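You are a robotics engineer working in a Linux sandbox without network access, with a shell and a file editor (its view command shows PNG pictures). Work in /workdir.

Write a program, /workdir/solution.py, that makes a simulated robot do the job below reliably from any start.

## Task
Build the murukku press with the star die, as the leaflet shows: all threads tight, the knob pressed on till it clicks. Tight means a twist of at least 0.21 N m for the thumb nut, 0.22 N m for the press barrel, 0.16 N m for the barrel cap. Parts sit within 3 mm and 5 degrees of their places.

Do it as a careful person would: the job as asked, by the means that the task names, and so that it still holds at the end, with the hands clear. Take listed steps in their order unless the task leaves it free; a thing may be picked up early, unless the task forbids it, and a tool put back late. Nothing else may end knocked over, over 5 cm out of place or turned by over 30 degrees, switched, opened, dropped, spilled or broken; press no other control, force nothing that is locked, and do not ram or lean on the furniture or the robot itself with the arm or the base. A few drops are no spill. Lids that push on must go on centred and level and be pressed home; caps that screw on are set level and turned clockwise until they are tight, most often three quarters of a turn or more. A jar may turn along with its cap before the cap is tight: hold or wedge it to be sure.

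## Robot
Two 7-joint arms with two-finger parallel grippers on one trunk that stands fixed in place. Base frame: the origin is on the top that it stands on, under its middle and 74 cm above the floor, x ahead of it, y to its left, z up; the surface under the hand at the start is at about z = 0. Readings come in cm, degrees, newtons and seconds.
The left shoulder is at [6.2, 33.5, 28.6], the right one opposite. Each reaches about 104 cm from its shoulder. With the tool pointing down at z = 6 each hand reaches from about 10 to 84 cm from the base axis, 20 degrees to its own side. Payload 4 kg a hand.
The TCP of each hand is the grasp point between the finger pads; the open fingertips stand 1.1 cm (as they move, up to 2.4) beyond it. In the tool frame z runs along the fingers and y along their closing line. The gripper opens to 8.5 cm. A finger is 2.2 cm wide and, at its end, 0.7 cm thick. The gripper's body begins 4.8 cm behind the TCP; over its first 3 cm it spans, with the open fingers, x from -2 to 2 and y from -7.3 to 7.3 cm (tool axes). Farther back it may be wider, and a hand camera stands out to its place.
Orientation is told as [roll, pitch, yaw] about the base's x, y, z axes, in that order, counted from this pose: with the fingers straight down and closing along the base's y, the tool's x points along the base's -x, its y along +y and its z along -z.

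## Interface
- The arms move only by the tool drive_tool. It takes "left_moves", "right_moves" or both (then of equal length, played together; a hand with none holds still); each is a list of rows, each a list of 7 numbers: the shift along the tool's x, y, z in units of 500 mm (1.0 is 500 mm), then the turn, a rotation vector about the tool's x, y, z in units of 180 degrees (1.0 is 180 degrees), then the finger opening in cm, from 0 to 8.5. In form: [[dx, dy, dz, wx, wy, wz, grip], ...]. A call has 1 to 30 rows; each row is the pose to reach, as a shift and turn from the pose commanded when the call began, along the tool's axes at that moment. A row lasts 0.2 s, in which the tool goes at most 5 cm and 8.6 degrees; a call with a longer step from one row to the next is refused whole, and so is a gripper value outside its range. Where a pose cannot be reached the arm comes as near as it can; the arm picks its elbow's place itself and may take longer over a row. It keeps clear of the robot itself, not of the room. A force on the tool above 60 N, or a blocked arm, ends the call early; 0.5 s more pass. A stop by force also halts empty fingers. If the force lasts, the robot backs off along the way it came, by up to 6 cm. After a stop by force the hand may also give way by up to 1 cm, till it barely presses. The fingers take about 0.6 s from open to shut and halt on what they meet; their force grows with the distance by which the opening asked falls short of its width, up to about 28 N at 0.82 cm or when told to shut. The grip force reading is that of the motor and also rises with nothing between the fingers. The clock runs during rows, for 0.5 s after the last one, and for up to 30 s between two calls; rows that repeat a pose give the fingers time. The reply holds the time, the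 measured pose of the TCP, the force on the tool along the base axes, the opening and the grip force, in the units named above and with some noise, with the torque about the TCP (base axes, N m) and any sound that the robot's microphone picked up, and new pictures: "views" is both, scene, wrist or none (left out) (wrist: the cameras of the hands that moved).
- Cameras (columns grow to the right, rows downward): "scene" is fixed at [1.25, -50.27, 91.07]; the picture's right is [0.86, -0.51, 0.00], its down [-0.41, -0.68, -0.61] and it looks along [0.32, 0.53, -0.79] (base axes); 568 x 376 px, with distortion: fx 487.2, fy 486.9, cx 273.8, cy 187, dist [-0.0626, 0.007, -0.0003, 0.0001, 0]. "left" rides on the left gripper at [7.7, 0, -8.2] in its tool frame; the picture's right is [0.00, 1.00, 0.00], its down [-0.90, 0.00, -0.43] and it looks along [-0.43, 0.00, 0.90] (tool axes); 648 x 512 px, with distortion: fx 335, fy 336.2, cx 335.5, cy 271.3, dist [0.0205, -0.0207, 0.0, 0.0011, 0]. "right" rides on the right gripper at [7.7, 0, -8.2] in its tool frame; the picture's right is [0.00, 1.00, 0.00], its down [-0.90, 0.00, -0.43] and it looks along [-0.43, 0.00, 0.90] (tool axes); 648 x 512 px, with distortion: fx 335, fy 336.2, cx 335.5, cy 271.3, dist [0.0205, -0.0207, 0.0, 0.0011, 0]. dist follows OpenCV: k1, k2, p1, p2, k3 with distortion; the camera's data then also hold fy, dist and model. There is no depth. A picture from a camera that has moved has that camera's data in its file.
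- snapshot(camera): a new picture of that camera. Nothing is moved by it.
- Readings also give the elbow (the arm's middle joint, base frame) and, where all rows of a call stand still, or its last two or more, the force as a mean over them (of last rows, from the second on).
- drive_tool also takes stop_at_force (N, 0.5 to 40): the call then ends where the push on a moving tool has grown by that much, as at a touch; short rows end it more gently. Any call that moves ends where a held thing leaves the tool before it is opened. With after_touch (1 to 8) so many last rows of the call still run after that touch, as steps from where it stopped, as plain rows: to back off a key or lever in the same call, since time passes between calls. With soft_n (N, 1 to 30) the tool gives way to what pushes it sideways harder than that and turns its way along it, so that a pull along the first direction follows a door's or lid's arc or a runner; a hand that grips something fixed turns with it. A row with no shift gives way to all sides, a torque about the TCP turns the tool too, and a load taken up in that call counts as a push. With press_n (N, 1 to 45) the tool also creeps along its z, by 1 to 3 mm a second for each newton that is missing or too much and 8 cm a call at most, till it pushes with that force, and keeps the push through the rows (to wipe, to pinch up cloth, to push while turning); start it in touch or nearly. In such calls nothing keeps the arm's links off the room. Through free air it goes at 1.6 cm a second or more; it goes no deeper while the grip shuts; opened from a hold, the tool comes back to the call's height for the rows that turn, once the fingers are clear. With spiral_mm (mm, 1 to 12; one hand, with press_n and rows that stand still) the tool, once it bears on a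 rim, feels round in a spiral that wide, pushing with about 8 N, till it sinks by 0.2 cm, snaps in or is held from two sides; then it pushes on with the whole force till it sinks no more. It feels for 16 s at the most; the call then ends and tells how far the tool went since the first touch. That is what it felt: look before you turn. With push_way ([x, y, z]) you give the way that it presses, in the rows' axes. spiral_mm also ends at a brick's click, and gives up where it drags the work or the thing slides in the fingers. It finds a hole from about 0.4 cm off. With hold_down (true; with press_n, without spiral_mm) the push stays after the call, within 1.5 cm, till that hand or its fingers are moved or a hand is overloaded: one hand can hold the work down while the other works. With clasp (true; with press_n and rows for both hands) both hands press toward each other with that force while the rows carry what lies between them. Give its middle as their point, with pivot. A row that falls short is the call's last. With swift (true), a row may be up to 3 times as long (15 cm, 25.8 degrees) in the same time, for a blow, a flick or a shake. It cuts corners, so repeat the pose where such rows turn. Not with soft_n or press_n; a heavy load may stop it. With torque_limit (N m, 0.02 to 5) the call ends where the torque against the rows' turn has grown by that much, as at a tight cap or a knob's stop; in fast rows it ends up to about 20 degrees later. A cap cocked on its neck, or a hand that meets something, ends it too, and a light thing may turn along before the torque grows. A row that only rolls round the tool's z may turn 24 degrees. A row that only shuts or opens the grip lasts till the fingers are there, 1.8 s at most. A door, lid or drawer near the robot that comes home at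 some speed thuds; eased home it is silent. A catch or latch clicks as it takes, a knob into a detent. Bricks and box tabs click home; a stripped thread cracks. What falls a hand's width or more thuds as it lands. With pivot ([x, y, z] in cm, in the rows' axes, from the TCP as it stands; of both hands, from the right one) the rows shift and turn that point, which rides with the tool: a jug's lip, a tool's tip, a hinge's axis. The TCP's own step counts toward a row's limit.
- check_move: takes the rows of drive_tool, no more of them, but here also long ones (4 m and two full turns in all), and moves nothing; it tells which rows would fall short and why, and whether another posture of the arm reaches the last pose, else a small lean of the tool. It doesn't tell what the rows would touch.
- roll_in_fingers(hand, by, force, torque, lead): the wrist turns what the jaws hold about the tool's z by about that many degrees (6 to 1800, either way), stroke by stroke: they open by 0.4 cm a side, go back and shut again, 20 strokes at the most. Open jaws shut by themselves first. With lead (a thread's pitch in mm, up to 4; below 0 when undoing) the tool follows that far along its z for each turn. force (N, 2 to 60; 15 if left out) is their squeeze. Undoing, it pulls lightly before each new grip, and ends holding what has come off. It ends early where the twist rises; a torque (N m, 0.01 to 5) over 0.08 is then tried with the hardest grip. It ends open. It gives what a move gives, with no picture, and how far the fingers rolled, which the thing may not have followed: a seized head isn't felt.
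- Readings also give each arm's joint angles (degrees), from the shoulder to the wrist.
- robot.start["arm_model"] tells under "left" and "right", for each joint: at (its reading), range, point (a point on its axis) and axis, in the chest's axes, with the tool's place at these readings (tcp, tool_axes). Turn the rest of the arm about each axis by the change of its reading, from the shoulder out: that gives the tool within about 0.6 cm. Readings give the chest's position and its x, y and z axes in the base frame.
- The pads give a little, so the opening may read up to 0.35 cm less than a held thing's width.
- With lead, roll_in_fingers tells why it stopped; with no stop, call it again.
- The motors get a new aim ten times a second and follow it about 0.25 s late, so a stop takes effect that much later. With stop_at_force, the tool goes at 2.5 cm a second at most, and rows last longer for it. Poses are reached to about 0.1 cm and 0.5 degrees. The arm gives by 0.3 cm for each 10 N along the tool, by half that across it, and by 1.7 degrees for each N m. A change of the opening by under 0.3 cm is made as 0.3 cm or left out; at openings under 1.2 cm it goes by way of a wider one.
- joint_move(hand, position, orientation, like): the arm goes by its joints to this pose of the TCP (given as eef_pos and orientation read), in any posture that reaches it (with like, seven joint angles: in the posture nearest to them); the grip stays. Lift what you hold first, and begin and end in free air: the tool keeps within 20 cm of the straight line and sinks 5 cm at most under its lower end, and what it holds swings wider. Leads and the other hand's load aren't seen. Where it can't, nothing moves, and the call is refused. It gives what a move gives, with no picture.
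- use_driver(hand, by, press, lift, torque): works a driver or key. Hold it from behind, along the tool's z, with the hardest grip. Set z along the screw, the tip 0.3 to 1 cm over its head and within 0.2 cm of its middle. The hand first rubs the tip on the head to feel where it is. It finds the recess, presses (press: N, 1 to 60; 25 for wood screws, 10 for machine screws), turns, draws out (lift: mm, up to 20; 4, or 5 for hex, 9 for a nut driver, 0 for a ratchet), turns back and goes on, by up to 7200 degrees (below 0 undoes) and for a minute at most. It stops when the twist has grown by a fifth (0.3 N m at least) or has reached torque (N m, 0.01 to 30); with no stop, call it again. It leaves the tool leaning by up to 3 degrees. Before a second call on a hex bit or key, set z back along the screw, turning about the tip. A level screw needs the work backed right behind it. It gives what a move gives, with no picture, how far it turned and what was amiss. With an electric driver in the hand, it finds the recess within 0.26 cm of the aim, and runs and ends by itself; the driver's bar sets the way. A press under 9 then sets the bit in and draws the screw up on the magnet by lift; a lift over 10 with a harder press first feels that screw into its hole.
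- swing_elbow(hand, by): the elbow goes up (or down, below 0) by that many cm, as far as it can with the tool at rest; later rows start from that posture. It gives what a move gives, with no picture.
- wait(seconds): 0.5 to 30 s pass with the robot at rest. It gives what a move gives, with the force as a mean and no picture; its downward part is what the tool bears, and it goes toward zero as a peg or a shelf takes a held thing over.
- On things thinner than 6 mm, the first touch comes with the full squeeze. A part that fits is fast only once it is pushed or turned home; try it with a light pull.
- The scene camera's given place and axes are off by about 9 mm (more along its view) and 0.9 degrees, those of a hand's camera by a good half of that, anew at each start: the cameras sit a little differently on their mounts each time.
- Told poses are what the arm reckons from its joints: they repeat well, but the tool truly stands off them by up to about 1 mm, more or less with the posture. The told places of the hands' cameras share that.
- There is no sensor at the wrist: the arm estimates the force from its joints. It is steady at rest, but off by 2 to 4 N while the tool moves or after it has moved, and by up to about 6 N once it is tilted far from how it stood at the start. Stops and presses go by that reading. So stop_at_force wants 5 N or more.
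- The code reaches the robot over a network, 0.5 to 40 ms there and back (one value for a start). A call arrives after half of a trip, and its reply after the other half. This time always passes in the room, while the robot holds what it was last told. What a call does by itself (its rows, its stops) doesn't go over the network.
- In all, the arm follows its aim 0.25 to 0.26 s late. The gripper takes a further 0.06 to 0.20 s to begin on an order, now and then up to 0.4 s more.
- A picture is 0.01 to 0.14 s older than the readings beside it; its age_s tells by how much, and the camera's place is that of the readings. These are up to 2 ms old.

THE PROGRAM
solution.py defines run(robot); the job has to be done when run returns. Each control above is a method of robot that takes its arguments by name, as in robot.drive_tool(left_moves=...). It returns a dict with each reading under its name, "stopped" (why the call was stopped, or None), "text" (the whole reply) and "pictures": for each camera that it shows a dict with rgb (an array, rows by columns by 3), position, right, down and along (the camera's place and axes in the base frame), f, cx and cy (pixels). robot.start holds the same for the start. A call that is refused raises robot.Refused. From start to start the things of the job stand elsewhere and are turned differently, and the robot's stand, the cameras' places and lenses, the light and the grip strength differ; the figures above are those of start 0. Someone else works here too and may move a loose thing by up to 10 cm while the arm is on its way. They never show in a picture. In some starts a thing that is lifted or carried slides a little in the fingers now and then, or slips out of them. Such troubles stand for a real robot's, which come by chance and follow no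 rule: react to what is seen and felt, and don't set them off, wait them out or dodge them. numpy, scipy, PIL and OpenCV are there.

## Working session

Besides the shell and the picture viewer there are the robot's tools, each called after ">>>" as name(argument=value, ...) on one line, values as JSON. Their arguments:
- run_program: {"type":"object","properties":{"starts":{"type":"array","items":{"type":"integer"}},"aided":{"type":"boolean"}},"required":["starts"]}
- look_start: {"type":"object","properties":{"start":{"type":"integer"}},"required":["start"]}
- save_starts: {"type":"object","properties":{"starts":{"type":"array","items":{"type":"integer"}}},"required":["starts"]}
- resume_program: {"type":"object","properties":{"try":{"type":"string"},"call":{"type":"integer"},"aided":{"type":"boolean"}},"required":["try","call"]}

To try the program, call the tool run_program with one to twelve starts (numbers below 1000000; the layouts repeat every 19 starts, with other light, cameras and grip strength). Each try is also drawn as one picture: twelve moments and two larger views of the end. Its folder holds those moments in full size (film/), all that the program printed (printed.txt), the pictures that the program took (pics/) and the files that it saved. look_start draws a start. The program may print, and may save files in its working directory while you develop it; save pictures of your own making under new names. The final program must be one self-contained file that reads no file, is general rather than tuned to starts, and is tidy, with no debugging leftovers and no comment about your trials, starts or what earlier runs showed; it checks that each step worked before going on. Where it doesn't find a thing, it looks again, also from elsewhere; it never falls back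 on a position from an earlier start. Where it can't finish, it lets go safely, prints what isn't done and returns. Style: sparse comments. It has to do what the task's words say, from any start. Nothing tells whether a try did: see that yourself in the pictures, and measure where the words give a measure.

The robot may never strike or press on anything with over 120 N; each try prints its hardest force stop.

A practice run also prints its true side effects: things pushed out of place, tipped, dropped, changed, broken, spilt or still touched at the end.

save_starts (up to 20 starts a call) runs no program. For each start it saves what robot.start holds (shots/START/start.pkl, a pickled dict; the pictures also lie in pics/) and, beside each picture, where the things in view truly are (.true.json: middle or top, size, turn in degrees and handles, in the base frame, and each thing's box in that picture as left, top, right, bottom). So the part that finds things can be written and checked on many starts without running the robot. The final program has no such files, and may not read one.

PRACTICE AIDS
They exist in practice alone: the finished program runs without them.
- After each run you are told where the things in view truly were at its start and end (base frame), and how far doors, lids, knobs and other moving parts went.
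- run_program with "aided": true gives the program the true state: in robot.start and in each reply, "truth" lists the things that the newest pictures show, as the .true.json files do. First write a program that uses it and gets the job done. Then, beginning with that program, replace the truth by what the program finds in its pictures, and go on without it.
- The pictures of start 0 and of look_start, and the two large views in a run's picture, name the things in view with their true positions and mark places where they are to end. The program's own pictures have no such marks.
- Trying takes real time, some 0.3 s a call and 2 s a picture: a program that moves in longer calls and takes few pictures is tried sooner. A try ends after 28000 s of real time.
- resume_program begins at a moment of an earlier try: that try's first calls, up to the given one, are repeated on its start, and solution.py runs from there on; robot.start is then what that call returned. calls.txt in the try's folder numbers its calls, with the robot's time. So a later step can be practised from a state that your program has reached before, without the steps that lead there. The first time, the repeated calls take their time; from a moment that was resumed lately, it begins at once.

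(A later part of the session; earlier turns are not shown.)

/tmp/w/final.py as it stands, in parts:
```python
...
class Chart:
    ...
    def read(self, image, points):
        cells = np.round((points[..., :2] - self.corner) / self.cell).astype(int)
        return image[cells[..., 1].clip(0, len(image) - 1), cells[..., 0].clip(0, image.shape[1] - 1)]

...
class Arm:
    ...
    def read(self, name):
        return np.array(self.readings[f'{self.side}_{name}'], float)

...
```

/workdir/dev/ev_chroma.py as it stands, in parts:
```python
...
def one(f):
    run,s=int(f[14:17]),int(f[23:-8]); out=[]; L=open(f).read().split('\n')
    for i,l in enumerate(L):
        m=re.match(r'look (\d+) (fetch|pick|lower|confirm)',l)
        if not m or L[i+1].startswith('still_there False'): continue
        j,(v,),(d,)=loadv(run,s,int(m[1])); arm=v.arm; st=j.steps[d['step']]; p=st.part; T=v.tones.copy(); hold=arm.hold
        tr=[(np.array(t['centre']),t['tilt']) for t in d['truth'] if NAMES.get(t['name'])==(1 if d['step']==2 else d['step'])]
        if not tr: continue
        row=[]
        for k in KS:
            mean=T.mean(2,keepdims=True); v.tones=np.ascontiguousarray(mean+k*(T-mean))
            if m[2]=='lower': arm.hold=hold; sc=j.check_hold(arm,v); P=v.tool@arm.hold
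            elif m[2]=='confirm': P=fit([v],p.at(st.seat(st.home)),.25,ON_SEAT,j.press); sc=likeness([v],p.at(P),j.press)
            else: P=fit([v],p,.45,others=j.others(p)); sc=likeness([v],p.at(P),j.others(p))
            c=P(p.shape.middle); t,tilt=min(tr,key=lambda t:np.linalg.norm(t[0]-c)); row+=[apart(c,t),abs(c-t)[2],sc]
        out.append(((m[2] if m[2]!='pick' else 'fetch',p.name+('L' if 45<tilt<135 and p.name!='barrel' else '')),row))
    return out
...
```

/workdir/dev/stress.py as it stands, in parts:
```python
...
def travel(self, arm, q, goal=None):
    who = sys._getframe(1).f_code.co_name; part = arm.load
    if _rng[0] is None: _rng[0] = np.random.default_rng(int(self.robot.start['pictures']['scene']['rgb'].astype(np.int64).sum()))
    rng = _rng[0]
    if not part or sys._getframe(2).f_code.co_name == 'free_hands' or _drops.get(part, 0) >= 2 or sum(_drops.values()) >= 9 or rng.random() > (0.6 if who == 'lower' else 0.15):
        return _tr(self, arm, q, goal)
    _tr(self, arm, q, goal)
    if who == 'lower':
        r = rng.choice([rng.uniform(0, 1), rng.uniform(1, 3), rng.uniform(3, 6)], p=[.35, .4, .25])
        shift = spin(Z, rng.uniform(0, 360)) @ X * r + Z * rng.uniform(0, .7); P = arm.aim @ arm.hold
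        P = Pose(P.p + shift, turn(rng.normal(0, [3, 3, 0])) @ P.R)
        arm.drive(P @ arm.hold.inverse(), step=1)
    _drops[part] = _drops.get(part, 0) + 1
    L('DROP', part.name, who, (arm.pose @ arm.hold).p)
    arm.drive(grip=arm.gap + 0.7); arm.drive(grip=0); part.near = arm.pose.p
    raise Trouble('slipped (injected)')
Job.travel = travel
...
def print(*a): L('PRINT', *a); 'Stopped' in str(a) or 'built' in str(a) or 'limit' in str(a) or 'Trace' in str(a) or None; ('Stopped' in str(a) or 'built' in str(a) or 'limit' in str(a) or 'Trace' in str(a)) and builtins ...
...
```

```bash
cd /workdir; cat > dev/story.py <<'EOF'
"""python3 dev/story.py RUN START [from-look]: condensed log"""
import sys,re
L=open(f'/workdir/runs/{int(sys.argv[1]):03d}_start{sys.argv[2]}/log.txt').read().split('\n'); n=0; tr=''; n0=int(sys.argv[3]) if len(sys.argv)>3 else 0; n1=int(sys.argv[4]) if len(sys.argv)>4 else 9999; last=None; out=[]
for l in L:
    m=re.match(r'look (\d+) \w+ (.*)',l)
    if m:
        n=int(m[1])
        if m[2]!='[]': tr=m[2]
    if not n0<=n<=n1: continue
    if l.startswith('seek'): out.append(f'v{n} '+re.sub(r' +',' ',l).replace('seek False None None None','seek no')+(f' T{tr}' if tr!=last else '')); last=tr
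    elif l.startswith('PRINT') and 'injected' not in l: out.append(l[6:60])
    elif l.startswith('DROP'): out.append('\n'+re.sub(r' +',' ',l))
    elif l.startswith('still_there False'): out.append(f'v{n} not there')
print(' | '.join(out))
EOF
for s in 116 119 126 127; do echo "== $s"; python3 dev/story.py 42 $s | cut -c1-1300; done
```

```text
== 116

DROP yoke lower [39.36 17.57 11.39] | v17 seek no T[([43.0, 16.2, 4.5], 90)] | v23 seek no | yoke: it is not to be seen | v26 seek no | v32 seek no | yoke: it is not to be seen | v35 seek no | v41 seek no | yoke: it is not to be seen | v44 seek no | v50 seek no | yoke: it is not to be seen | v53 seek no | v59 seek no | yoke: it is not to be seen | v62 seek no | v68 seek no | yoke: it is not to be seen | v71 seek no | v77 seek no | yoke: it is not to be seen | v80 seek no | v86 seek no | yoke: it is not to be seen | Stopped: the yoke could not be handled. Not fitted: yo
== 119

DROP yoke lower [ 36.14 -12.4 11.95] | v17 seek True [ 36.48 -12.26 2.66] 0 0.83 T[([36.5, -12.3, 2.7], 0)] | 
DROP yoke lower [ 39.4 -12.48 11.62] | v22 seek no T[([42.9, -14.2, 4.5], 90)] | v28 seek no | yoke: it is not to be seen | v31 seek no | v37 seek no | yoke: it is not to be seen | v40 seek no | v46 seek no | yoke: it is not to be seen | v49 seek no | v55 seek no | yoke: it is not to be seen | v58 seek no | v64 seek no | yoke: it is not to be seen | v67 seek no | v73 seek no | yoke: it is not to be seen | v76 seek no | v82 seek no | yoke: it is not to be seen | Stopped: the yoke could not be handled. Not fitted: yo
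== 126

DROP thumb nut lower [41.33 -4.27 11.98] | v21 seek True [41.23 -4.62 2.4 ] 180 0.85 T[([45.7, -22.6, 0.8], 0), ([41.3, -4.7, 2.4], 180)] | thumb nut: it lies under the yoke | v26 seek True [41.18 -4.7 2.05] 6 0.92 | v31 not there | 
DROP yoke lower [37.32 -7.4 11.56] | v36 seek True [30.59 -4.68 1.05] 180 0.78 T[([38.9, 13.2, 1.0], 0)] | yoke: no hand can get at it | v39 seek True [30.6 -4.68 1.05] 180 0.84 | yoke: no hand can get at it | v42 seek no | v48 seek True [30.58 -4.67 1.06] 180 0.8 | yoke: no hand can get at it | v51 seek True [30.58 -4.64 1.05] 180 0.87 | yoke: no hand can get at it | v54 seek True [30.56 -4.66 1.05] 180 0.88 | yoke: no hand can get at it | v57 seek True [30.54 -4.63 1.05] 180 0.89 | yoke: no hand can get at it | v60 seek True [30.57 -4.64 1.05] 180 0.9 | yoke: no hand can get at it | v63 seek True [30.56 -4.65 1.05] 180 0.89 | yoke: no hand can get at it | Stopped: the yoke could not be handled. Not fitted: yo
== 127

DROP yoke lower [41.5 -8.92 11.4 ] | v17 seek True [41.47 -8.86 2.65] 0 0.81 T[([41.4, -8.9, 2.7], 0)] | 
DROP yoke lower [ 39.19 -10.31 11.33] | v22 seek True [47.32 -8.55 1.05] 180 0.8 | yoke: no hand can get at it | v25 seek True [47.34 -8.58 1.05] 180 0.83 | yoke: no hand can get at it | v28 seek True [47.33 -8.54 1.05] 180 0.85 | yoke: no hand can get at it | v31 seek True [47.32 -8.55 1.06] 180 0.84 | yoke: no hand can get at it | v34 seek True [47.26 -8.56 1.05] 180 0.88 | yoke: no hand can get at it | v37 seek True [47.26 -8.56 1.06] 180 0.88 | yoke: no hand can get at it | v40 seek True [47.25 -8.59 1.05] 180 0.89 | yoke: no hand can get at it | Stopped: the yoke could not be handled. Not fitted: yo
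```

```bash
cd /workdir; ls; wc -l src/*.py
```

```text
dev
my
pics
runs
shots
solution.py
src
src_v1
start0
# notes
Leaflet order: yoke on studs, 2 nuts, star die in ring, barrel screwed in, plunger, cap over rod, knob.
Arms Kinova Gen3 + 2F-85. Leaflet is loose (don't touch). Stand not in truth (fixed). dev/mont.py: montage helper.
shots/0..18 saved starts. runs/003_start0/*.pkl close-ups (o,last) of start 0.
drive_tool's IK == least-norm pseudo-inverse integration (predictable within ~1 deg away from limits). dev/kin0.py has FK/IK.
real time ~0.7 x sim time. joint_move slow (20deg/s) but accurate .3mm/.2deg (0.7s if already there). Track commanded pose (servo err +-.5mm flips sign).
fingertip beyond TCP: gap 8.5:1.08 7:1.58 5.7:1.92 4.8:2.1 3:2.35 1:2.42 0:2.38. table z=0. stop_at_force: cmd pose then lies on row's line as far as tool got.
runs/004_start0/cal_{left,right}N.pkl calibration views, gapG.pkl finger views, handN.pkl views of left hand.
Camera pose: best = TCP position reading + picture's axes (nominal mount [7.7,0,-8.2], tilt 25.5deg). Stand board 20x10, screws +-8.8,+-3.8; start0 stand at (39,-10) yaw 90.
Hand camera = 2.5cm cube at tool (8,0,-9.5) on bracket; small box at tool x=-3..-5.2, z=-7.5..-11.5; kinova cam at x up to 7.5, z -14..-19.
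## dims (dev/meas.py; edge fit)  src/a_base.py = final geometry helpers + Lathe/Block
stand: board h1.4, screws r.4 top~1.7?, posts +-7 r1.0 top 6.1, stud r.39 top 8.8. yoke: ro2.9 h2.1 ri2.44 chamfer to 2.56, ledge z~.85 hole r1.78, arms w1.84 h1.0, eyes r1.4 h1.1 hole .44
nut: head r1.5 z .5..1.6 on collar, hole .415. die r2.38 h.5 chamfer .12 (on peg z2.6). cap r2.86 h1.52 boss r1.1 h2.2 hole .65
plunger r1.99 h1.55 rod r.6 to 10.8 tip r.39 to 12.2. knob stem r1.3 to 2.04, head r2.08..2.1 to 3.15, r1.45 at 3.92, top 4. barrel 7.5 long, r~2.35, knurl 2cm r2.42, symmetric
start0 eye corr (cam frame shift, rotvec deg): left [.151,.024,-.513,-.274,.051,.204] right [.282,.062,-.963,-.437,-.273,-.227]
## mechanics (dev/script0.py = scripted test helper; run 005)
post top 6.2; yoke on posts: bottom 6.2. nut slides down to bottom z=8.05, then lead 1.25mm to 7.3 (6 turns). roll_in_fingers: 180deg strokes, 14deg/s net, orientation drifts 1deg/2turns.
spiral reply: stopped='...it sank and bears again, or is held from two sides; the commanded pose is now the measured one'
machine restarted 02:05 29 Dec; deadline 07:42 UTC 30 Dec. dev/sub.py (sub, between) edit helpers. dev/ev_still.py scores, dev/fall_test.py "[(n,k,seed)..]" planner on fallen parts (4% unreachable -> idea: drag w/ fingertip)
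done: glide, depth mask, rounded rims, push() for knob, undo jammed thread, still_there bar .4
run 015 (aided full, 38 39 40 41 45 46 47 48 53 54 55 56): 7 built; 38,39,40,55 cap never reports torque; 56 barrel dropped->floor, nut no torque

## ctx6
barrel looks symmetric (no cue, none on leaflet), yoke takes either end, but cap only bites on the true top -> plan: when cap meets no thread, undo cap/plunger/barrel, flip by hand-over, redo
done in src (ctx6): NoThread/go_back_to/turn_over/set_aside/unscrew, low_ways, inland map, felt confirm, flipped rival in still_there. dev/slips.py runs..; dev/barrel_look.py (looks, truth_of). plan_test now always does the flip (6 min)
run 016: aided 38..44,55,56 with the flip logic
run 016: 7/8 built, all 8 needed the flip; 55: barrel 'does not come tight' after flip
ctx7: check_hold widened; run 017 aided 41,45..55
run 017 (aided 41,45..55): 11/12; 53 cap moved to (-0.5,-23) next to right column: no hand can get at it
dev/move_test.py '[(n,k,seed)..]' [full]: seed<100 moved, >=100 fallen; 1% of moved parts unreachable. dev/room.py room_of(run,s,n) rebuilds the surveyed room
tight planning mode (Room.tight), fits_in for spots
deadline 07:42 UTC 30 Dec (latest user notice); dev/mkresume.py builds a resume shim
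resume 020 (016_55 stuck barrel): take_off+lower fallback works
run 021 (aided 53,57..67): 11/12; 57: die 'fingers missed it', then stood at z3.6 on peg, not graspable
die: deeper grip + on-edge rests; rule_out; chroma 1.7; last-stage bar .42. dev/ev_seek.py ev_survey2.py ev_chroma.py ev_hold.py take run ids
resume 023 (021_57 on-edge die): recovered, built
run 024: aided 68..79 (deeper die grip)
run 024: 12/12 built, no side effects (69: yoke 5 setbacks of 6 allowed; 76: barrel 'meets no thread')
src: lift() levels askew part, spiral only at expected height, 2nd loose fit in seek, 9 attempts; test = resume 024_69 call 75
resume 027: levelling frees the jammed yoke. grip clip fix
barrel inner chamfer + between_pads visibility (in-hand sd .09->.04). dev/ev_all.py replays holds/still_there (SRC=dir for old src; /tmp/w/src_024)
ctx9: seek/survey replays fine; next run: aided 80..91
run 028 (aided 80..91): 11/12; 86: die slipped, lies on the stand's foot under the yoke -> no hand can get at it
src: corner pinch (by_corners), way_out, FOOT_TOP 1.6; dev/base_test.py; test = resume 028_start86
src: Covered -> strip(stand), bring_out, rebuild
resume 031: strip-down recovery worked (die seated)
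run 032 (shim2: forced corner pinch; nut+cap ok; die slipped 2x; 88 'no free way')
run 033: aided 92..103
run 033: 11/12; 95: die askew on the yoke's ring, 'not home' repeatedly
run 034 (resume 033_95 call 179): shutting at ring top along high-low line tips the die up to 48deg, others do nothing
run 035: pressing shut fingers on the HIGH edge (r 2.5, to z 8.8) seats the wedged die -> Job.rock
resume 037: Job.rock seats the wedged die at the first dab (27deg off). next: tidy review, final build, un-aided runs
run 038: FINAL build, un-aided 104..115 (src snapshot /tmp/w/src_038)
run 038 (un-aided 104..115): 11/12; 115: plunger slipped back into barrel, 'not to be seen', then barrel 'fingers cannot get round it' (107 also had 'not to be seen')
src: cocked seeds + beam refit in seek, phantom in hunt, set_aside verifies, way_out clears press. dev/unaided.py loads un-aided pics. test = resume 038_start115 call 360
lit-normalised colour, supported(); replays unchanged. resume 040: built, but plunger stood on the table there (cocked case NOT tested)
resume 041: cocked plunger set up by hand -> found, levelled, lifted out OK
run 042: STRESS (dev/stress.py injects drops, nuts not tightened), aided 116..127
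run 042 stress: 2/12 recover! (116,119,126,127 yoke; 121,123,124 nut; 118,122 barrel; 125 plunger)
  202 src/a_base.py
  171 src/b_parts.py
  254 src/c_vision.py
  198 src/d_arm.py
  145 src/e_room.py
  822 src/f_job.py
 1792 total
```

```bash
cd /workdir; cat src/a_base.py src/b_parts.py
```

```text
"""Assembles the murukku press. Lengths are in cm, angles in degrees."""
import contextlib
import itertools

import cv2
import numpy as np
from scipy.spatial.transform import Rotation

X, Y, Z = np.eye(3)
HANDS = ('left', 'right')
DOWN = np.diag([-1.0, 1.0, -1.0])


class Trouble(Exception):
    """A step did not go as planned."""


class Refusal(Trouble):
    """The robot turned a call down and did not move."""


class NoWay(Trouble):
    """Things stand in the way of an arm, which did not move."""


class Covered(Trouble):
    """A part has fallen under the yoke, where no hand can get at it."""


class NoThread(Trouble):
    """A part that screws on sank past the place where its thread should have begun."""


def best(options):
    """Of tuples that begin with a cost, the cheapest; None counts as no option."""
    return min(filter(None, options), key=lambda option: option[0], default=None)


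# ---------------------------------------------------------------- geometry

def unit(v):
    v = np.asarray(v, float)
    return v / (np.linalg.norm(v, axis=-1, keepdims=True) + 1e-12)


def spin(axis, degrees):
    a = np.radians(np.asarray(degrees, float))[..., None, None]
    x, y, z = axis
    k = np.array([[0, -z, y], [z, 0, -x], [-y, x, 0]], float)
    return np.eye(3) + np.sin(a) * k + (1 - np.cos(a)) * (k @ k)


def compass(count):
    """That many level directions, evenly spread."""
    return spin(Z, np.linspace(0, 360, count, endpoint=False))[:, :, 0]


def turn(vector):
    return Rotation.from_rotvec(vector, degrees=True).as_matrix()


def turn_vector(matrix):
    return Rotation.from_matrix(matrix).as_rotvec(degrees=True)


def angle(a, b):
    return np.degrees(np.arccos(np.clip(unit(a) @ unit(b), -1, 1)))


def align(a, b):
    """The smallest rotation that takes direction a to direction b."""
    return turn(unit(np.cross(a, b)) * angle(a, b))


def bearing(v):
    return np.degrees(np.arctan2(v[..., 1], v[..., 0]))


def wrap(degrees, period=360):
    return (degrees + period / 2) % period - period / 2


def apart(a, b):
    """Distance as seen from above."""
    return np.linalg.norm(np.asarray(a)[..., :2] - np.asarray(b)[..., :2], axis=-1)


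class Pose:
    def __init__(self, p=(0, 0, 0), R=np.eye(3)):
        self.p, self.R = np.array(p, float), np.array(R, float)

    def __matmul__(self, other):
        return Pose(self(other.p), self.R @ other.R)

    def __call__(self, points):
        return np.asarray(points, float) @ self.R.T + self.p

    def __add__(self, shift):
        return Pose(self.p + shift, self.R)

    def local(self, points):
        return (points - self.p) @ self.R

    def inverse(self):
        return Pose(-self.p @ self.R, self.R.T)

    @property
    def axis(self):
        return self.R[:, 2]

    @property
    def tilt(self):
        return angle(self.axis, Z)


# ---------------------------------------------------------------- shapes

class Lathe:
    """A body of revolution about an upright axis; the (r, z) outline runs anticlockwise."""
    CELL = 0.02

    def __init__(self, outline, x=0.0, y=0.0):
        self.outline, self.at = np.array(outline, float), np.array([x, y, 0.0])
        self.low = self.outline[:, 1].min() - 0.1
        cells = np.round((self.outline - [0, self.low]) / self.CELL).astype(np.int32)
        self.table = np.zeros(cells.max(0)[::-1] + 5, np.uint8)
        cv2.fillPoly(self.table, [cells], 1)

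    def holds(self, points):
        r = np.hypot(points[..., 0] - self.at[0], points[..., 1] - self.at[1])
        rows, columns = self.table.shape
        i = np.clip((points[..., 2] - self.low) / self.CELL + 0.5, 0, rows - 1).astype(int)
        return self.table[i, np.minimum(r / self.CELL + 0.5, columns - 1).astype(int)] > 0

    def distance(self, points):
        flat = np.stack([apart(points, self.at), points[..., 2]], -1)[..., None, :] - self.outline
        sides = np.roll(self.outline, -1, 0) - self.outline
        along = np.clip((flat * sides).sum(-1) / (sides ** 2).sum(-1), 0, 1)[..., None]
        return np.linalg.norm(flat - along * sides, axis=-1).min(-1) * ~self.holds(points)

    def faces(self):
        ends = np.roll(self.outline, -1, 0)
        return self.outline, ends, unit((ends - self.outline)[:, ::-1] * [1, -1])

    def edges(self, eye):
        """Points, tangents and outward directions of the rims and of the outline seen from eye."""
        starts, ends, normals = self.faces()
        eye = eye - self.at
        for a, b, n, before, last in zip(starts, ends, normals, np.roll(normals, 1, 0), np.roll(starts, 1, 0)):
            bend, width = before[0] * n[1] - before[1] * n[0], np.linalg.norm([b - a, a - last], axis=1).min()
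            if a[0] > 0 and bend > 0 and width > 0.1:
                out = compass(int(12 + 14 * a[0]))
                if bend < 0.85 and width > 0.5:
                    # A rounded rim shows only where it is part of the outline.
                    sight = np.c_[out @ eye, np.full(len(out), eye[2])] - a
                    out = out[(sight @ n) * (sight @ before) < 0]
                m = unit(n + before)
                yield self.at + out * a[0] + Z * a[1], np.cross(Z, out), out * m[0] + Z * m[1]
            count = int(np.linalg.norm(b - a) / 0.33)
            if count and min(a[0], b[0]) > 0 and n[0] > 0.3:
                c = (a[0] - n[1] / n[0] * (eye[2] - a[1])) / (np.hypot(*eye[:2]) + 1e-9)
                if abs(c) < 1:
                    along = a + (b - a) * ((np.arange(count) + 0.5) / count)[:, None]
                    for side in (-1, 1):
                        out = spin(Z, bearing(eye) + side * np.degrees(np.arccos(c)))[:, 0]
                        plane = np.array([out, Z])
                        yield (self.at + along @ plane, np.tile(unit(b - a) @ plane, (count, 1)),
                               np.tile(n @ plane, (count, 1)))

    def skin(self, pitch):
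        for a, b, n in zip(*self.faces()):
            count = int(np.linalg.norm(b - a) / pitch + 0.7)
            for r, z in a + (b - a) * ((np.arange(count) + 0.5) / max(count, 1))[:, None]:
                out = compass(int(6.3 * r / pitch))
                yield self.at + out * r + Z * z, out * n[0] + Z * n[1]


class Block:
    def __init__(self, length, width, low, high, x=0.0):
        self.at = np.array([x, 0, (low + high) / 2])
        self.half = np.array([length, width, high - low]) / 2

    def holds(self, points):
        return (np.abs(points - self.at) < self.half).all(-1)

    def distance(self, points):
        return np.linalg.norm(np.maximum(np.abs(points - self.at) - self.half, 0), axis=-1)

    def edges(self, eye):
        for (along, across), side, level in itertools.product(((X, Y), (Y, X)), (-1, 1), (-1, 1)):
            count = int(self.half @ along * 4.1)
            corner = across * side + Z * level
            steps = np.linspace(-0.9, 0.9, count)[:, None]
            yield (self.at + (corner + along * steps) * self.half, np.tile(along, (count, 1)),
                   np.tile(unit(corner), (count, 1)))

    def skin(self, pitch):
        for k, side in itertools.product(range(3), (-1, 1)):
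            counts = np.maximum(1, (2 * self.half / pitch).astype(int))
            axes = [[side] if i == k else (np.arange(n) + 0.5) / n * 2 - 1 for i, n in enumerate(counts)]
            grid = np.array(list(itertools.product(*axes)))
            yield self.at + grid * self.half, np.tile(np.eye(3)[k] * side, (len(grid), 1))


def tube(inner, outer, low, high, x=0.0, y=0.0):
    return Lathe([(inner, low), (outer, low), (outer, high), (inner, high)], x, y)


class Shape:
    """Bodies that belong together, with a cloud of points on their faces."""

    def __init__(self, *bodies, pitch=0.6):
        self.bodies = bodies
        self.cloud, self.normals = self.skin(pitch)
        self.middle = (self.cloud.min(0) + self.cloud.max(0)) / 2
        self.reach = np.linalg.norm(self.cloud - self.middle, axis=1).max() + pitch
        self.round = len(bodies) == 1 and isinstance(bodies[0], Lathe)

    def skin(self, pitch):
        return map(np.vstack, zip(*(face for body in self.bodies for face in body.skin(pitch))))

    def edges(self, eye):
        return map(np.vstack, zip(*(edge for body in self.bodies for edge in body.edges(eye))))

    def holds(self, points):
        return np.any([body.holds(points) for body in self.bodies], 0)


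class Thing:
    two_way = False

    def __init__(self, shape, pose=None, colour='warm', name=''):
        self.shape, self.pose, self.colour, self.name = shape, pose, colour, name

    def at(self, pose):
        return Thing(self.shape, pose, self.colour, self.name)

    @property
    def middle(self):
        return self.pose(self.shape.middle)

    @property
    def heights(self):
        return self.pose(self.shape.cloud)[:, 2]

    def distance(self, points, radii=0.0):
        """From balls to the thing; only a lower bound where that is over 4 cm."""
        gaps = np.linalg.norm(points - self.middle, axis=-1) - self.shape.reach
        near = gaps - radii < 4
        if near.any():
            local = self.pose.local(points[near])
            gaps[near] = np.min([body.distance(local) for body in self.shape.bodies], 0)
        return gaps - radii

    def resting(self, R, level=0.0):
        """The pose in which it rests over the origin when it is turned that way."""
        points = next(self.shape.skin(0.15)) @ R.T
        return Pose([*-(R @ self.shape.middle)[:2], level - points[:, 2].min()], R)


class Part(Thing):
    """A piece of the press. It is pinched on its axis, the fingertips going depth past that point.

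    It can rest at each of the tilts, on the table or at the levels given; the first is how it is laid out.
    """

    def __init__(self, name, shape, colour, width, pinch, depth, tilts, levels=(), two_way=False):
        super().__init__(shape, None, colour, name)
        self.width, self.pinch, self.depth, self.two_way = width, pinch, depth, two_way
        self.rests = [self.resting(spin(Y, tilt), level)
                      for tilt, level in itertools.zip_longest(tilts, levels, fillvalue=0)]
        self.azimuths = [a for a in range(0, 360, 15) if shape.round or abs(wrap(a, 180)) <= 30]
        self.near = None

    def lose(self, near):
        self.pose, self.near = None, near

    def flipped(self, pose):
        return pose @ Pose(2 * self.shape.middle, spin(X, 180))

    def nearest(self, pose, reference):
        """Of the poses that look the same as this one, the one that is turned most like the reference."""
        if self.two_way and pose.axis @ reference.axis < 0:
            pose = self.flipped(pose)
        R = pose.R.T @ reference.R
        degrees = bearing(np.array([R[0, 0] + R[1, 1], R[1, 0] - R[0, 1]]))
        return pose @ Pose(R=spin(Z, degrees if self.shape.round else 180 * np.round(degrees / 180)))

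    def grasp(self, azimuth=0.0, lean=0.0, share=1.0):
        """A pose of the tool in the part's frame; from the side, a long part is taken near its middle."""
        R = spin(Z, azimuth) @ spin(Y, lean) @ DOWN
        pinch = min(self.pinch, 4.3) if abs(lean) > 45 else self.pinch
        return Pose(Z * pinch + R[:, 2] * (self.depth * share - fingertips(self.width)), R)

    def by_corners(self, pose, grasp):
        """A leaning grasp, shifted so that only the pads' low corners pinch the part and clear what it lies on."""
        tool, goal = pose @ grasp, pose(Z * self.pinch)
        corners = tool([(side, 0, fingertips(self.width)) for side in (-1.1, 1.1)])
        goal[2] = max(goal[2] - 0.6, self.at(pose).heights.min() + 0.15)
        return pose.inverse() @ (tool + (goal - corners[corners[:, 2].argmin()]))


class Step:
    """Where a part goes. Heights are those of its underside: where it first meets its base, where it
    comes to a stop when lowered, and where it ends."""

    def __init__(self, part, base, entry, stop, home, x=0.0, lead=0.0, torque=0.0, clicks=False):
        self.part, self.base, self.entry, self.stop, self.home = part, base, entry, stop, home
        self.x, self.lead, self.torque, self.clicks = x, lead, torque, clicks
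        self.thread = lead and (stop - home) * 3600 / lead
        self.fastens = bool(lead or clicks)
        self.fastened = self.wrong_end = self.rocked = False

    def seat(self, height, base=None):
        base = base or self.base.pose
        return Pose(base(X * self.x) * [1, 1, 0] + Z * height, spin(Z, bearing(base.R[:, 0])))

    def meets(self, pose, height, leeway=0.8, lean=25):
        """Whether the part, in that pose, is on its seat and no higher than that."""
        seat, middle = self.seat(height), self.part.shape.middle
        pose = self.part.nearest(pose, seat)
        return (apart(pose(middle), seat.p) < leeway and pose.tilt < lean
                and self.home - 1.2 < pose(middle)[2] - middle[2] < height + 0.25)

    def done(self, pose):
        return self.meets(pose, self.home, 0.35, 5) and self.fastened == self.fastens and not self.wrong_end


# ---------------------------------------------------------------- the press and the room

STUDS, FOOT_TOP, POST_TOP, STUD_TOP = 7.0, 1.6, 6.2, 8.8

STAND = Shape(Block(20, 10, 0, 1.4),
              *(tube(0, 0.4, 1, 1.75, x, y) for x in (-8.8, 8.8) for y in (-3.8, 3.8)),
              *(Lathe([(0, 1), (1, 1), (1, 6.12), (0.39, 6.12), (0.39, 8.72), (0.31, STUD_TOP), (0, STUD_TOP)], x)
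                for x in (-STUDS, STUDS)), pitch=1.0)
YOKE = Shape(Lathe([(1.78, 0), (2.9, 0), (2.9, 2.1), (2.56, 2.1), (2.44, 1.98), (2.44, 0.88), (1.78, 0.88)]),
             *(Block(3.6, 1.84, 0, 1, x) for x in (-4.4, 4.4)),
             *(tube(0.44, 1.4, 0, 1.1, x) for x in (-STUDS, STUDS)))
NUT = Shape(Lathe([(0.415, 0), (0.9, 0), (0.9, 0.5), (1.5, 0.5), (1.5, 1.6), (0.415, 1.6)]), pitch=0.4)
DIE = Shape(Lathe([(0, 0), (2.25, 0), (2.36, 0.12), (2.36, 0.4), (2.25, 0.52), (0, 0.52)]))
BARREL = Shape(Lathe([(2.04, 0.12), (2.16, 0), (2.4, 0), (2.4, 2.75), (2.46, 2.75), (2.46, 4.75), (2.4, 4.75),
                      (2.4, 7.5), (2.16, 7.5), (2.04, 7.38)]))
PLUNGER = Shape(Lathe([(0, 0), (1.99, 0), (1.99, 1.55), (0.6, 1.55), (0.6, 10.8), (0.39, 10.8),
                       (0.39, 12.08), (0.27, 12.2), (0, 12.2)]))
CAP = Shape(Lathe([(2.42, 0), (2.86, 0), (2.86, 1.55), (1.1, 1.55), (1.1, 2.15), (0.65, 2.15), (0.65, 1.1),
                   (2.42, 1.1)]))
KNOB = Shape(Lathe([(0.4, 0), (1.3, 0), (1.3, 2.04), (2.08, 2.04), (2.1, 3.15), (1.45, 3.92), (0, 4), (0, 1.5),
                    (0.4, 1.5)]))
DIE_REST = Shape(Block(15, 6, 0, 1.1), tube(0, 1.5, 1, 2.55, -4), tube(0, 2.38, 2.6, 3.1, 4))
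LEAFLET, LEAFLET_SLOPE, LEAFLET_DEPTH = Shape(Block(30.3, 42, -0.15, 0, 15.15), pitch=2.0), 61.0, 19.3
WALL = Shape(Block(40, 400, 0, 200, 20), pitch=20.0)
COLUMN = Shape(tube(0, 5.3, 0, 33), pitch=2.0)
MAST = [Thing(Shape(tube(0, 5.3, 0, 9)), Pose([1, 0, 0])),
        Thing(Shape(Block(19, 6.4, 7, 12.5, -1)), Pose()),
        Thing(Shape(Block(4, 4, 0, 85), pitch=2.0), Pose([0.5, 0, 10], spin(Y, -13)))]


def leaflet_steps(stand):
    yoke = Part('yoke', YOKE, 'pale', 5.8, 1.3, 0.9, (0, 180))
    nuts = [Part('thumb nut', NUT, 'brass', 3.0, 1.1, 0.7, (0, 90, 180)) for _ in range(2)]
    die = Part('star die', DIE, 'brass', 4.72, 0.26, 0.28, (0, 90, 0, 90), (2.6, 1.1), two_way=True)
    barrel = Part('barrel', BARREL, 'brass', 4.84, 3.75, 0.7, (90, 0), two_way=True)
    plunger = Part('plunger', PLUNGER, 'pale', 1.2, 9.2, 0.9, (0, 98.6))
    cap = Part('cap', CAP, 'brass', 5.72, 0.8, 0.55, (0, 90, 180))
    knob = Part('knob', KNOB, 'wood', 4.16, 2.6, 0.8, (0, 70, 180))
    return [Step(yoke, stand, STUD_TOP, POST_TOP, POST_TOP),
            *(Step(nut, stand, STUD_TOP, 8.05, 7.3, x, 1.25, 0.32) for nut, x in zip(nuts, (-STUDS, STUDS))),
            Step(die, yoke, 8.3, 8.4, 7.1),
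            Step(barrel, yoke, 8.3, 8.2, 7.6, lead=2.0, torque=0.33),
            Step(plunger, barrel, 15.1, 7.6, 7.6),
            Step(cap, barrel, 19.8, 14.8, 14.0, lead=2.0, torque=0.25),
            Step(knob, cap, 19.8, 18.7, 18.4, clicks=True)]
```

```bash
cd /workdir; cat src/c_vision.py
```

```text
# ---------------------------------------------------------------- seeing

CAMERA_MOUNT = np.array([7.7, 0, -8.2])
ON_TABLE = (2, 2, 0.01, 0.01, 0.01, 10)


def ramp(values, low, high):
    return np.clip((values - low) / (high - low), 0, 1)


def colour_maps(rgb):
    """How much each pixel looks like each material, judged against the blue of the table."""
    red, green, blue = cv2.split(np.log(cv2.GaussianBlur(rgb.astype(np.float32), (0, 0), 0.7) + 10))
    warmth, lime = red - blue, green - (red + blue) / 2
    bluish = (blue > 4.2) & (warmth > -0.7) & (warmth < -0.1) & (np.abs(lime - 0.05) < 0.1)
    if bluish.sum() > 2000:
        counts, bins = np.histogram(warmth[bluish], 15, (-0.7, -0.1))
        table = bluish & (np.abs(warmth - bins[counts.argmax()] - 0.02) < 0.06)
        warmth, lime = warmth - np.median(warmth[table]), lime - np.median(lime[table])
    else:
        warmth, lime = warmth + 0.3, lime - 0.05
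    lit = ramp(np.maximum(red, blue), 3.3, 3.7)
    warm, deep, yellow = ramp(warmth, 0.12, 0.3) * lit, ramp(warmth, 0.5, 0.7), ramp(lime, 0.02, 0.07)
    return {'lit': lit, 'warm': warm, 'brass': warm * yellow, 'pale': warm * (1 - yellow) * (1 - deep),
            'wood': warm * (1 - yellow) * np.maximum(deep, ramp(lime, -0.06, -0.1)),
            'table': ramp(np.abs(warmth) + 2 * np.abs(lime), 0.3, 0.17) * lit}


def finger_outlines(gap):
    """Point sets in the tool frame whose hulls cover the hand where its camera sees it."""
    tip, pad = fingertips(gap), gap / 2
    finger = [(1.15, pad, tip), (1.15, pad + 0.8, tip), (1.15, pad + 1.5, tip - 0.9),
              (1.15, pad + 2, tip - 3.8), (1.15, pad, tip - 3.8)]
    links = [(1.5, pad - 0.3, tip - 3.6), (1.5, pad + 2.3, tip - 3.4), (2, pad + 3.3, tip - 4.8),
             (2, 7.3, -6.5), (2, 1, -6.5)]
    return [np.vstack([np.multiply(points, [side, hand, 1]) for side in (-1, 1)])
            for points in (finger, links) for hand in (-1, 1)] + [
        np.array([(x, y, -4.7) for x in (-2.1, 2.1, 5) for y in (-3, 3)]) - np.outer([0, 0, 0, 0, 1, 1], 3 * Z)]


class View:
    """A picture of a hand's camera, with the place it was taken from."""

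    def __init__(self, picture, arm, balls):
        self.picture, self.arm, self.balls = picture, arm, balls
        self.tool, self.gap = arm.pose, arm.gap
        self.axes = np.column_stack([picture['right'], picture['down'], picture['along']])
        tones = cv2.GaussianBlur(np.log(picture['rgb'].astype(np.float32) + 40), (0, 0), 0.8)
        self.tones = 1.7 * tones - 0.7 * tones.mean(2, keepdims=True)
        self.colours = colour_maps(picture['rgb'])
        self.mask(MAST)

    @property
    def camera(self):
        return Pose(self.tool(CAMERA_MOUNT), self.axes) @ Pose(self.arm.eye[:3], turn(self.arm.eye[3:]))

    def project(self, points):
        seen, lens = self.camera.local(points), self.picture
        x, y = (seen[..., k] / np.maximum(seen[..., 2], 0.2) for k in (0, 1))
        k1, k2, p1, p2, k3 = lens['dist']
        r = np.minimum(x * x + y * y, 2)
        radial = 1 + r * (k1 + r * (k2 + r * k3))
        u = (x * radial + 2 * p1 * x * y + p2 * (r + 2 * x * x)) * lens['f'] + lens['cx']
        v = (y * radial + 2 * p2 * x * y + p1 * (r + 2 * y * y)) * lens['fy'] + lens['cy']
        return np.stack([u, v], -1).clip(-5000, 5000).astype(np.float32)

    def mask(self, things):
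        """Notes for each pixel how far it sees before the robot or one of these things is in the way."""
        corners = unit(np.array([d for d in itertools.product((-1, 0, 1), repeat=3) if any(d)]))
        clouds = ([self.tool(points) for points in finger_outlines(self.gap)]
                  + [ball[:3] + corners * ball[3] * 1.1 for ball in self.balls]
                  + [thing.pose(thing.shape.cloud) for thing in things])
        self.sight, camera = np.full(self.tones.shape[:2], 500, np.float32), self.camera
        for nearest, cloud in sorted(((np.linalg.norm(cloud - camera.p, axis=1).min(), cloud) for cloud in clouds),
                                     key=lambda entry: -entry[0]):
            cloud = cloud[unit(camera.local(cloud))[:, 2] > 0.3]
            if len(cloud) > 2:
                cv2.fillConvexPoly(self.sight, cv2.convexHull(self.project(cloud).astype(np.int32)), nearest - 2)
        self.sight = cv2.erode(self.sight, np.ones((7, 7)), borderValue=0)

    def sample(self, image, pixels):
        flat = pixels.ndim == 2
        values = cv2.remap(image, pixels[None] if flat else pixels, None, cv2.INTER_LINEAR)
        return values[0] if flat else values

    def visible(self, points, things):
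        _, across, ahead = self.tool.local(points).T
        between_pads = (np.abs(across) < self.gap / 2 - 0.2) & (ahead < 6)
        distances = np.where(between_pads, 1, np.linalg.norm(points - self.camera.p, axis=1))
        shown = self.sample(self.sight, self.project(points)) > distances
        rays = points[shown, None] + unit(self.camera.p - points[shown])[:, None] * np.geomspace(0.03, 14, 60)[:, None]
        shown[shown] = ~np.any([thing.shape.holds(thing.pose.local(rays)).any(1) for thing in things], 0)
        return shown

    def edges(self, thing, others, reach):
        """The thing's visible edge points, their normals in the picture, and the nearest steps of colour."""
        points, tangents, outward = thing.shape.edges(thing.pose.local(self.camera.p))
        shown = self.visible(thing.pose(points + outward * 0.04), [thing, *others])
        if shown.sum() < 8:
            return None
        points, tangents = thing.pose(points[shown]), tangents[shown] @ thing.pose.R.T
        pixels = self.project(points)
        normals = unit(self.project(points + tangents * 0.05) - pixels)[:, ::-1] * [1, -1]
        offsets = np.arange(-reach - 1, reach + 1.01, 0.25)
        lines = (pixels[:, None] + normals[:, None] * offsets[:, None]).astype(np.float32)
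        profile = cv2.remap(self.tones, lines, None, cv2.INTER_CUBIC, borderMode=cv2.BORDER_REPLICATE)
        steps, offsets = np.linalg.norm(profile[:, 8:] - profile[:, :-8], axis=2), offsets[4:-4]
        crest = np.pad((steps[:, 1:-1] >= steps[:, 2:]) & (steps[:, 1:-1] >= steps[:, :-2]), ((0, 0), (1, 1)))
        peak = np.argmax(steps * crest * np.exp(-(offsets / reach) ** 2 / 2), 1)
        return points, normals, offsets[peak], ramp(steps[np.arange(len(peak)), peak] * (peak > 0), 0.04, 0.19)


def fit(views, thing, span=0.7, slack=ON_TABLE, others=(), axes=np.eye(3), arms=()):
    """Draws the thing's edges onto those that the pictures show within span of them, and returns its pose.

    slack is how far it may shift and turn along the axes; the cameras of the given arms are set right as well.
    """
    first, pivot = thing.pose, thing.middle
    stiffness = np.concatenate([slack] + [[0.6] * 3 + [0.7] * 3] * len(arms)) ** -2.0
    state = np.concatenate([np.zeros(6)] + [arm.eye for arm in arms])
    for width in span * 0.7 ** np.arange(2 + np.log(span / 0.2) / 0.35):
        rows, misses, weights, reaches = [], [], [], []
        for view in views:
            reach = max(2, round(view.picture['f'] * width / np.linalg.norm(pivot - view.camera.p)))
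            found = view.edges(thing, others, reach)
            if found:
                points, normals, offsets, strength = found
                camera = view.camera
                seen = camera.local(points)
                pull = np.c_[normals, -(normals * seen[:, :2]).sum(1) / seen[:, 2]] * view.picture['f'] / seen[:, 2:]
                push = pull @ camera.R.T
                lever = np.radians(np.cross(points - pivot - axes @ state[:3], push))
                eye = -np.hstack([pull, np.radians(np.cross(seen, pull))])
                rows.append(np.hstack([push @ axes, lever @ axes] + [eye * (arm is view.arm) for arm in arms]))
                misses.append(offsets)
                weights.append(strength)
                reaches.append(np.full(len(offsets), reach))
        if not rows:
            break
        rows, misses, weights, reaches = map(np.concatenate, (rows, misses, weights, reaches))
        step = np.zeros(len(state))
        for _ in range(8):
            weighted = rows.T * weights / (1 + ((misses - rows @ step) * 3 / reaches) ** 2)
            step = np.linalg.solve(weighted @ rows + np.diag(stiffness), weighted @ misses - stiffness * state)
        state = state + step
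        R = turn(axes @ state[3:6])
        thing = thing.at(Pose(pivot + axes @ state[:3] - R @ pivot, R) @ first)
        for arm, eye in zip(arms, state[6:].reshape(-1, 6)):
            arm.eye = eye
    return thing.pose


def likeness(views, thing, others=()):
    """From 0 to 1: how well edges and colour bear out that the thing is there."""
    edges, coloured, area = [], 0, 1
    skin, normals = thing.pose(thing.shape.cloud + thing.shape.normals * 0.05), thing.shape.normals @ thing.pose.R.T
    for view in views:
        found = view.edges(thing, others, 3)
        if found:
            edges += list(found[3] * ramp(np.abs(found[2]), 2, 0.8))
            facing = (unit(view.camera.p - skin) * normals).sum(1) ** 2 * view.visible(skin, [thing, *others])
            pixels = view.project(skin)
            coloured += facing @ view.sample(view.colours[thing.colour], pixels)
            area += facing @ np.maximum(view.sample(view.colours['lit'], pixels), 0.3)
    return sum(edges) / (len(edges) + 4) * ramp(coloured / area, 0, 0.5)


class Chart:
    """A grid over the table, on which pictures are laid as seen from above."""

    def __init__(self, middle=(35, 0), half=(50, 70), cell=0.25):
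        self.corner, self.cell = np.subtract(middle[:2], half), cell
        xs, ys = (np.arange(0, 2 * size, cell) for size in half)
        self.points = np.dstack([*np.meshgrid(xs + self.corner[0], ys + self.corner[1]), np.zeros((len(ys), len(xs)))])

    def read(self, image, points):
        cells = np.round((points[..., :2] - self.corner) / self.cell).astype(int)
        return image[cells[..., 1].clip(0, len(image) - 1), cells[..., 0].clip(0, image.shape[1] - 1)]

    def gaps(self, marked):
        """For each cell, how far it is to the nearest marked one."""
        return cv2.distanceTransform((~marked).astype(np.uint8), cv2.DIST_L2, 5).clip(0, 1000) * self.cell

    def layers(self, views, colour, level):
        """What each view shows of that colour at that height, and how well it sees each cell."""
        points, values, weights = self.points + Z * level, [], []
        for view in views:
            pixels = view.project(points)
            values.append(view.sample(view.colours[colour], pixels))
            ways = view.camera.p - points
            distances = np.linalg.norm(ways, axis=-1)
            weights.append((view.sample(view.sight, pixels) > distances) * (ways[..., 2] / distances) ** 4)
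        return np.array(values), np.array(weights)

    def peaks(self, images, kernels, turns, count):
        """The places where the kernels, turned alike, suit their images best, as poses."""
        middle, top, which = ((len(kernels[0]) - 1) / 2,) * 2, -1.0, 0
        for degrees in turns:
            matrix = cv2.getRotationMatrix2D(middle, -degrees, 1)
            response = sum(cv2.filter2D(np.float32(image), -1, cv2.warpAffine(np.float32(kernel), matrix, kernel.shape),
                                        borderType=cv2.BORDER_CONSTANT) for image, kernel in zip(images, kernels))
            which, top = np.where(response > top, degrees, which), np.maximum(response, top)
        for _ in range(count):
            cell = np.unravel_index(top.argmax(), top.shape)
            if top[cell] < 0.15:
                break
            yield Pose(self.points[cell], spin(Z, which[cell]))
            top[apart(self.points, self.points[cell]) < 2.5] = -1

    def search(self, views, thing, rest, count=3, others=()):
        """Places where the thing may be in that rest pose, as (likeness, pose). It is matched slice by slice."""
        points, normals = thing.shape.skin(self.cell * 0.6)
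        cloud, normals = rest(points), normals @ rest.R.T
        low, high = cloud[:, 2].min(), cloud[:, 2].max()
        levels = np.linspace(low, high, 2 * int((high - low) / 1.7) + 3)[1::2]
        half = int((apart(cloud, 0 * X).max() + 1.5) / self.cell)
        disc = cv2.getStructuringElement(cv2.MORPH_ELLIPSE, (3, 3))
        images, insides, arounds = [], [], []
        for level in levels:
            values, weights = self.layers(views, thing.colour, level)
            images.append((values * weights).sum(0) / (weights.sum(0) + 1e-3))
            near = cloud[np.abs(cloud[:, 2] - level) <= (high - low) / len(levels) / 2 + 0.01]
            columns, rows = np.round(near[:, :2] / self.cell).astype(int).T + half
            inside = np.zeros((2 * half + 1,) * 2, np.float32)
            inside[rows, columns] = 1
            insides.append(inside)
            arounds.append(cv2.dilate(inside, disc, iterations=round(1 / self.cell)) - inside)
        kernels = np.array(insides) / np.sum(insides) - 0.85 * np.array(arounds) / np.sum(arounds)
        if thing.shape.round and abs(rest.axis[2]) > 0.99:
            turns = [0]
        else:
            turns = np.arange(0, 360, 4 if half * self.cell > 6.5 else 10)
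        found = []
        for place in self.peaks(images, kernels, turns, count):
            pose = fit(views, thing.at(place @ rest), min(1.1, 0.3 * thing.shape.reach), others=others)
            found.append((likeness(views, thing.at(pose), others), pose))
        return found

    def leaflet(self, views):
        """Finds the leaflet by its foot, where the table shows in front of it and at both ends."""
        values, weights = self.layers(views, 'table', 0.2)
        covered = (1 - (values * (weights > 0)).max(0)) * self.layers(views, 'warm', 0.2)[0].max(0)
        x, y = np.meshgrid(*[np.arange(-int(25 / self.cell), int(25 / self.cell) + 1) * self.cell] * 2)
        behind, within = (x > 0) & (x < 4), np.abs(y) < 21
        areas = behind & within, (x < 0) & (x > -1.5) & within, behind & ~within & (np.abs(y) < 24)
        kernel = sum(share * area / area.sum() for share, area in zip((1, -0.6, -0.4), areas))
        found = []
        for place in self.peaks([covered], [kernel], range(0, 360, 3), 8):
            sheet = Thing(LEAFLET, place @ Pose(Z * 0.2, spin(Y, -LEAFLET_SLOPE)), 'pale')
            pose = fit(views, sheet, 2)
            found.append((likeness(views, sheet.at(pose)), pose))
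        return found
```

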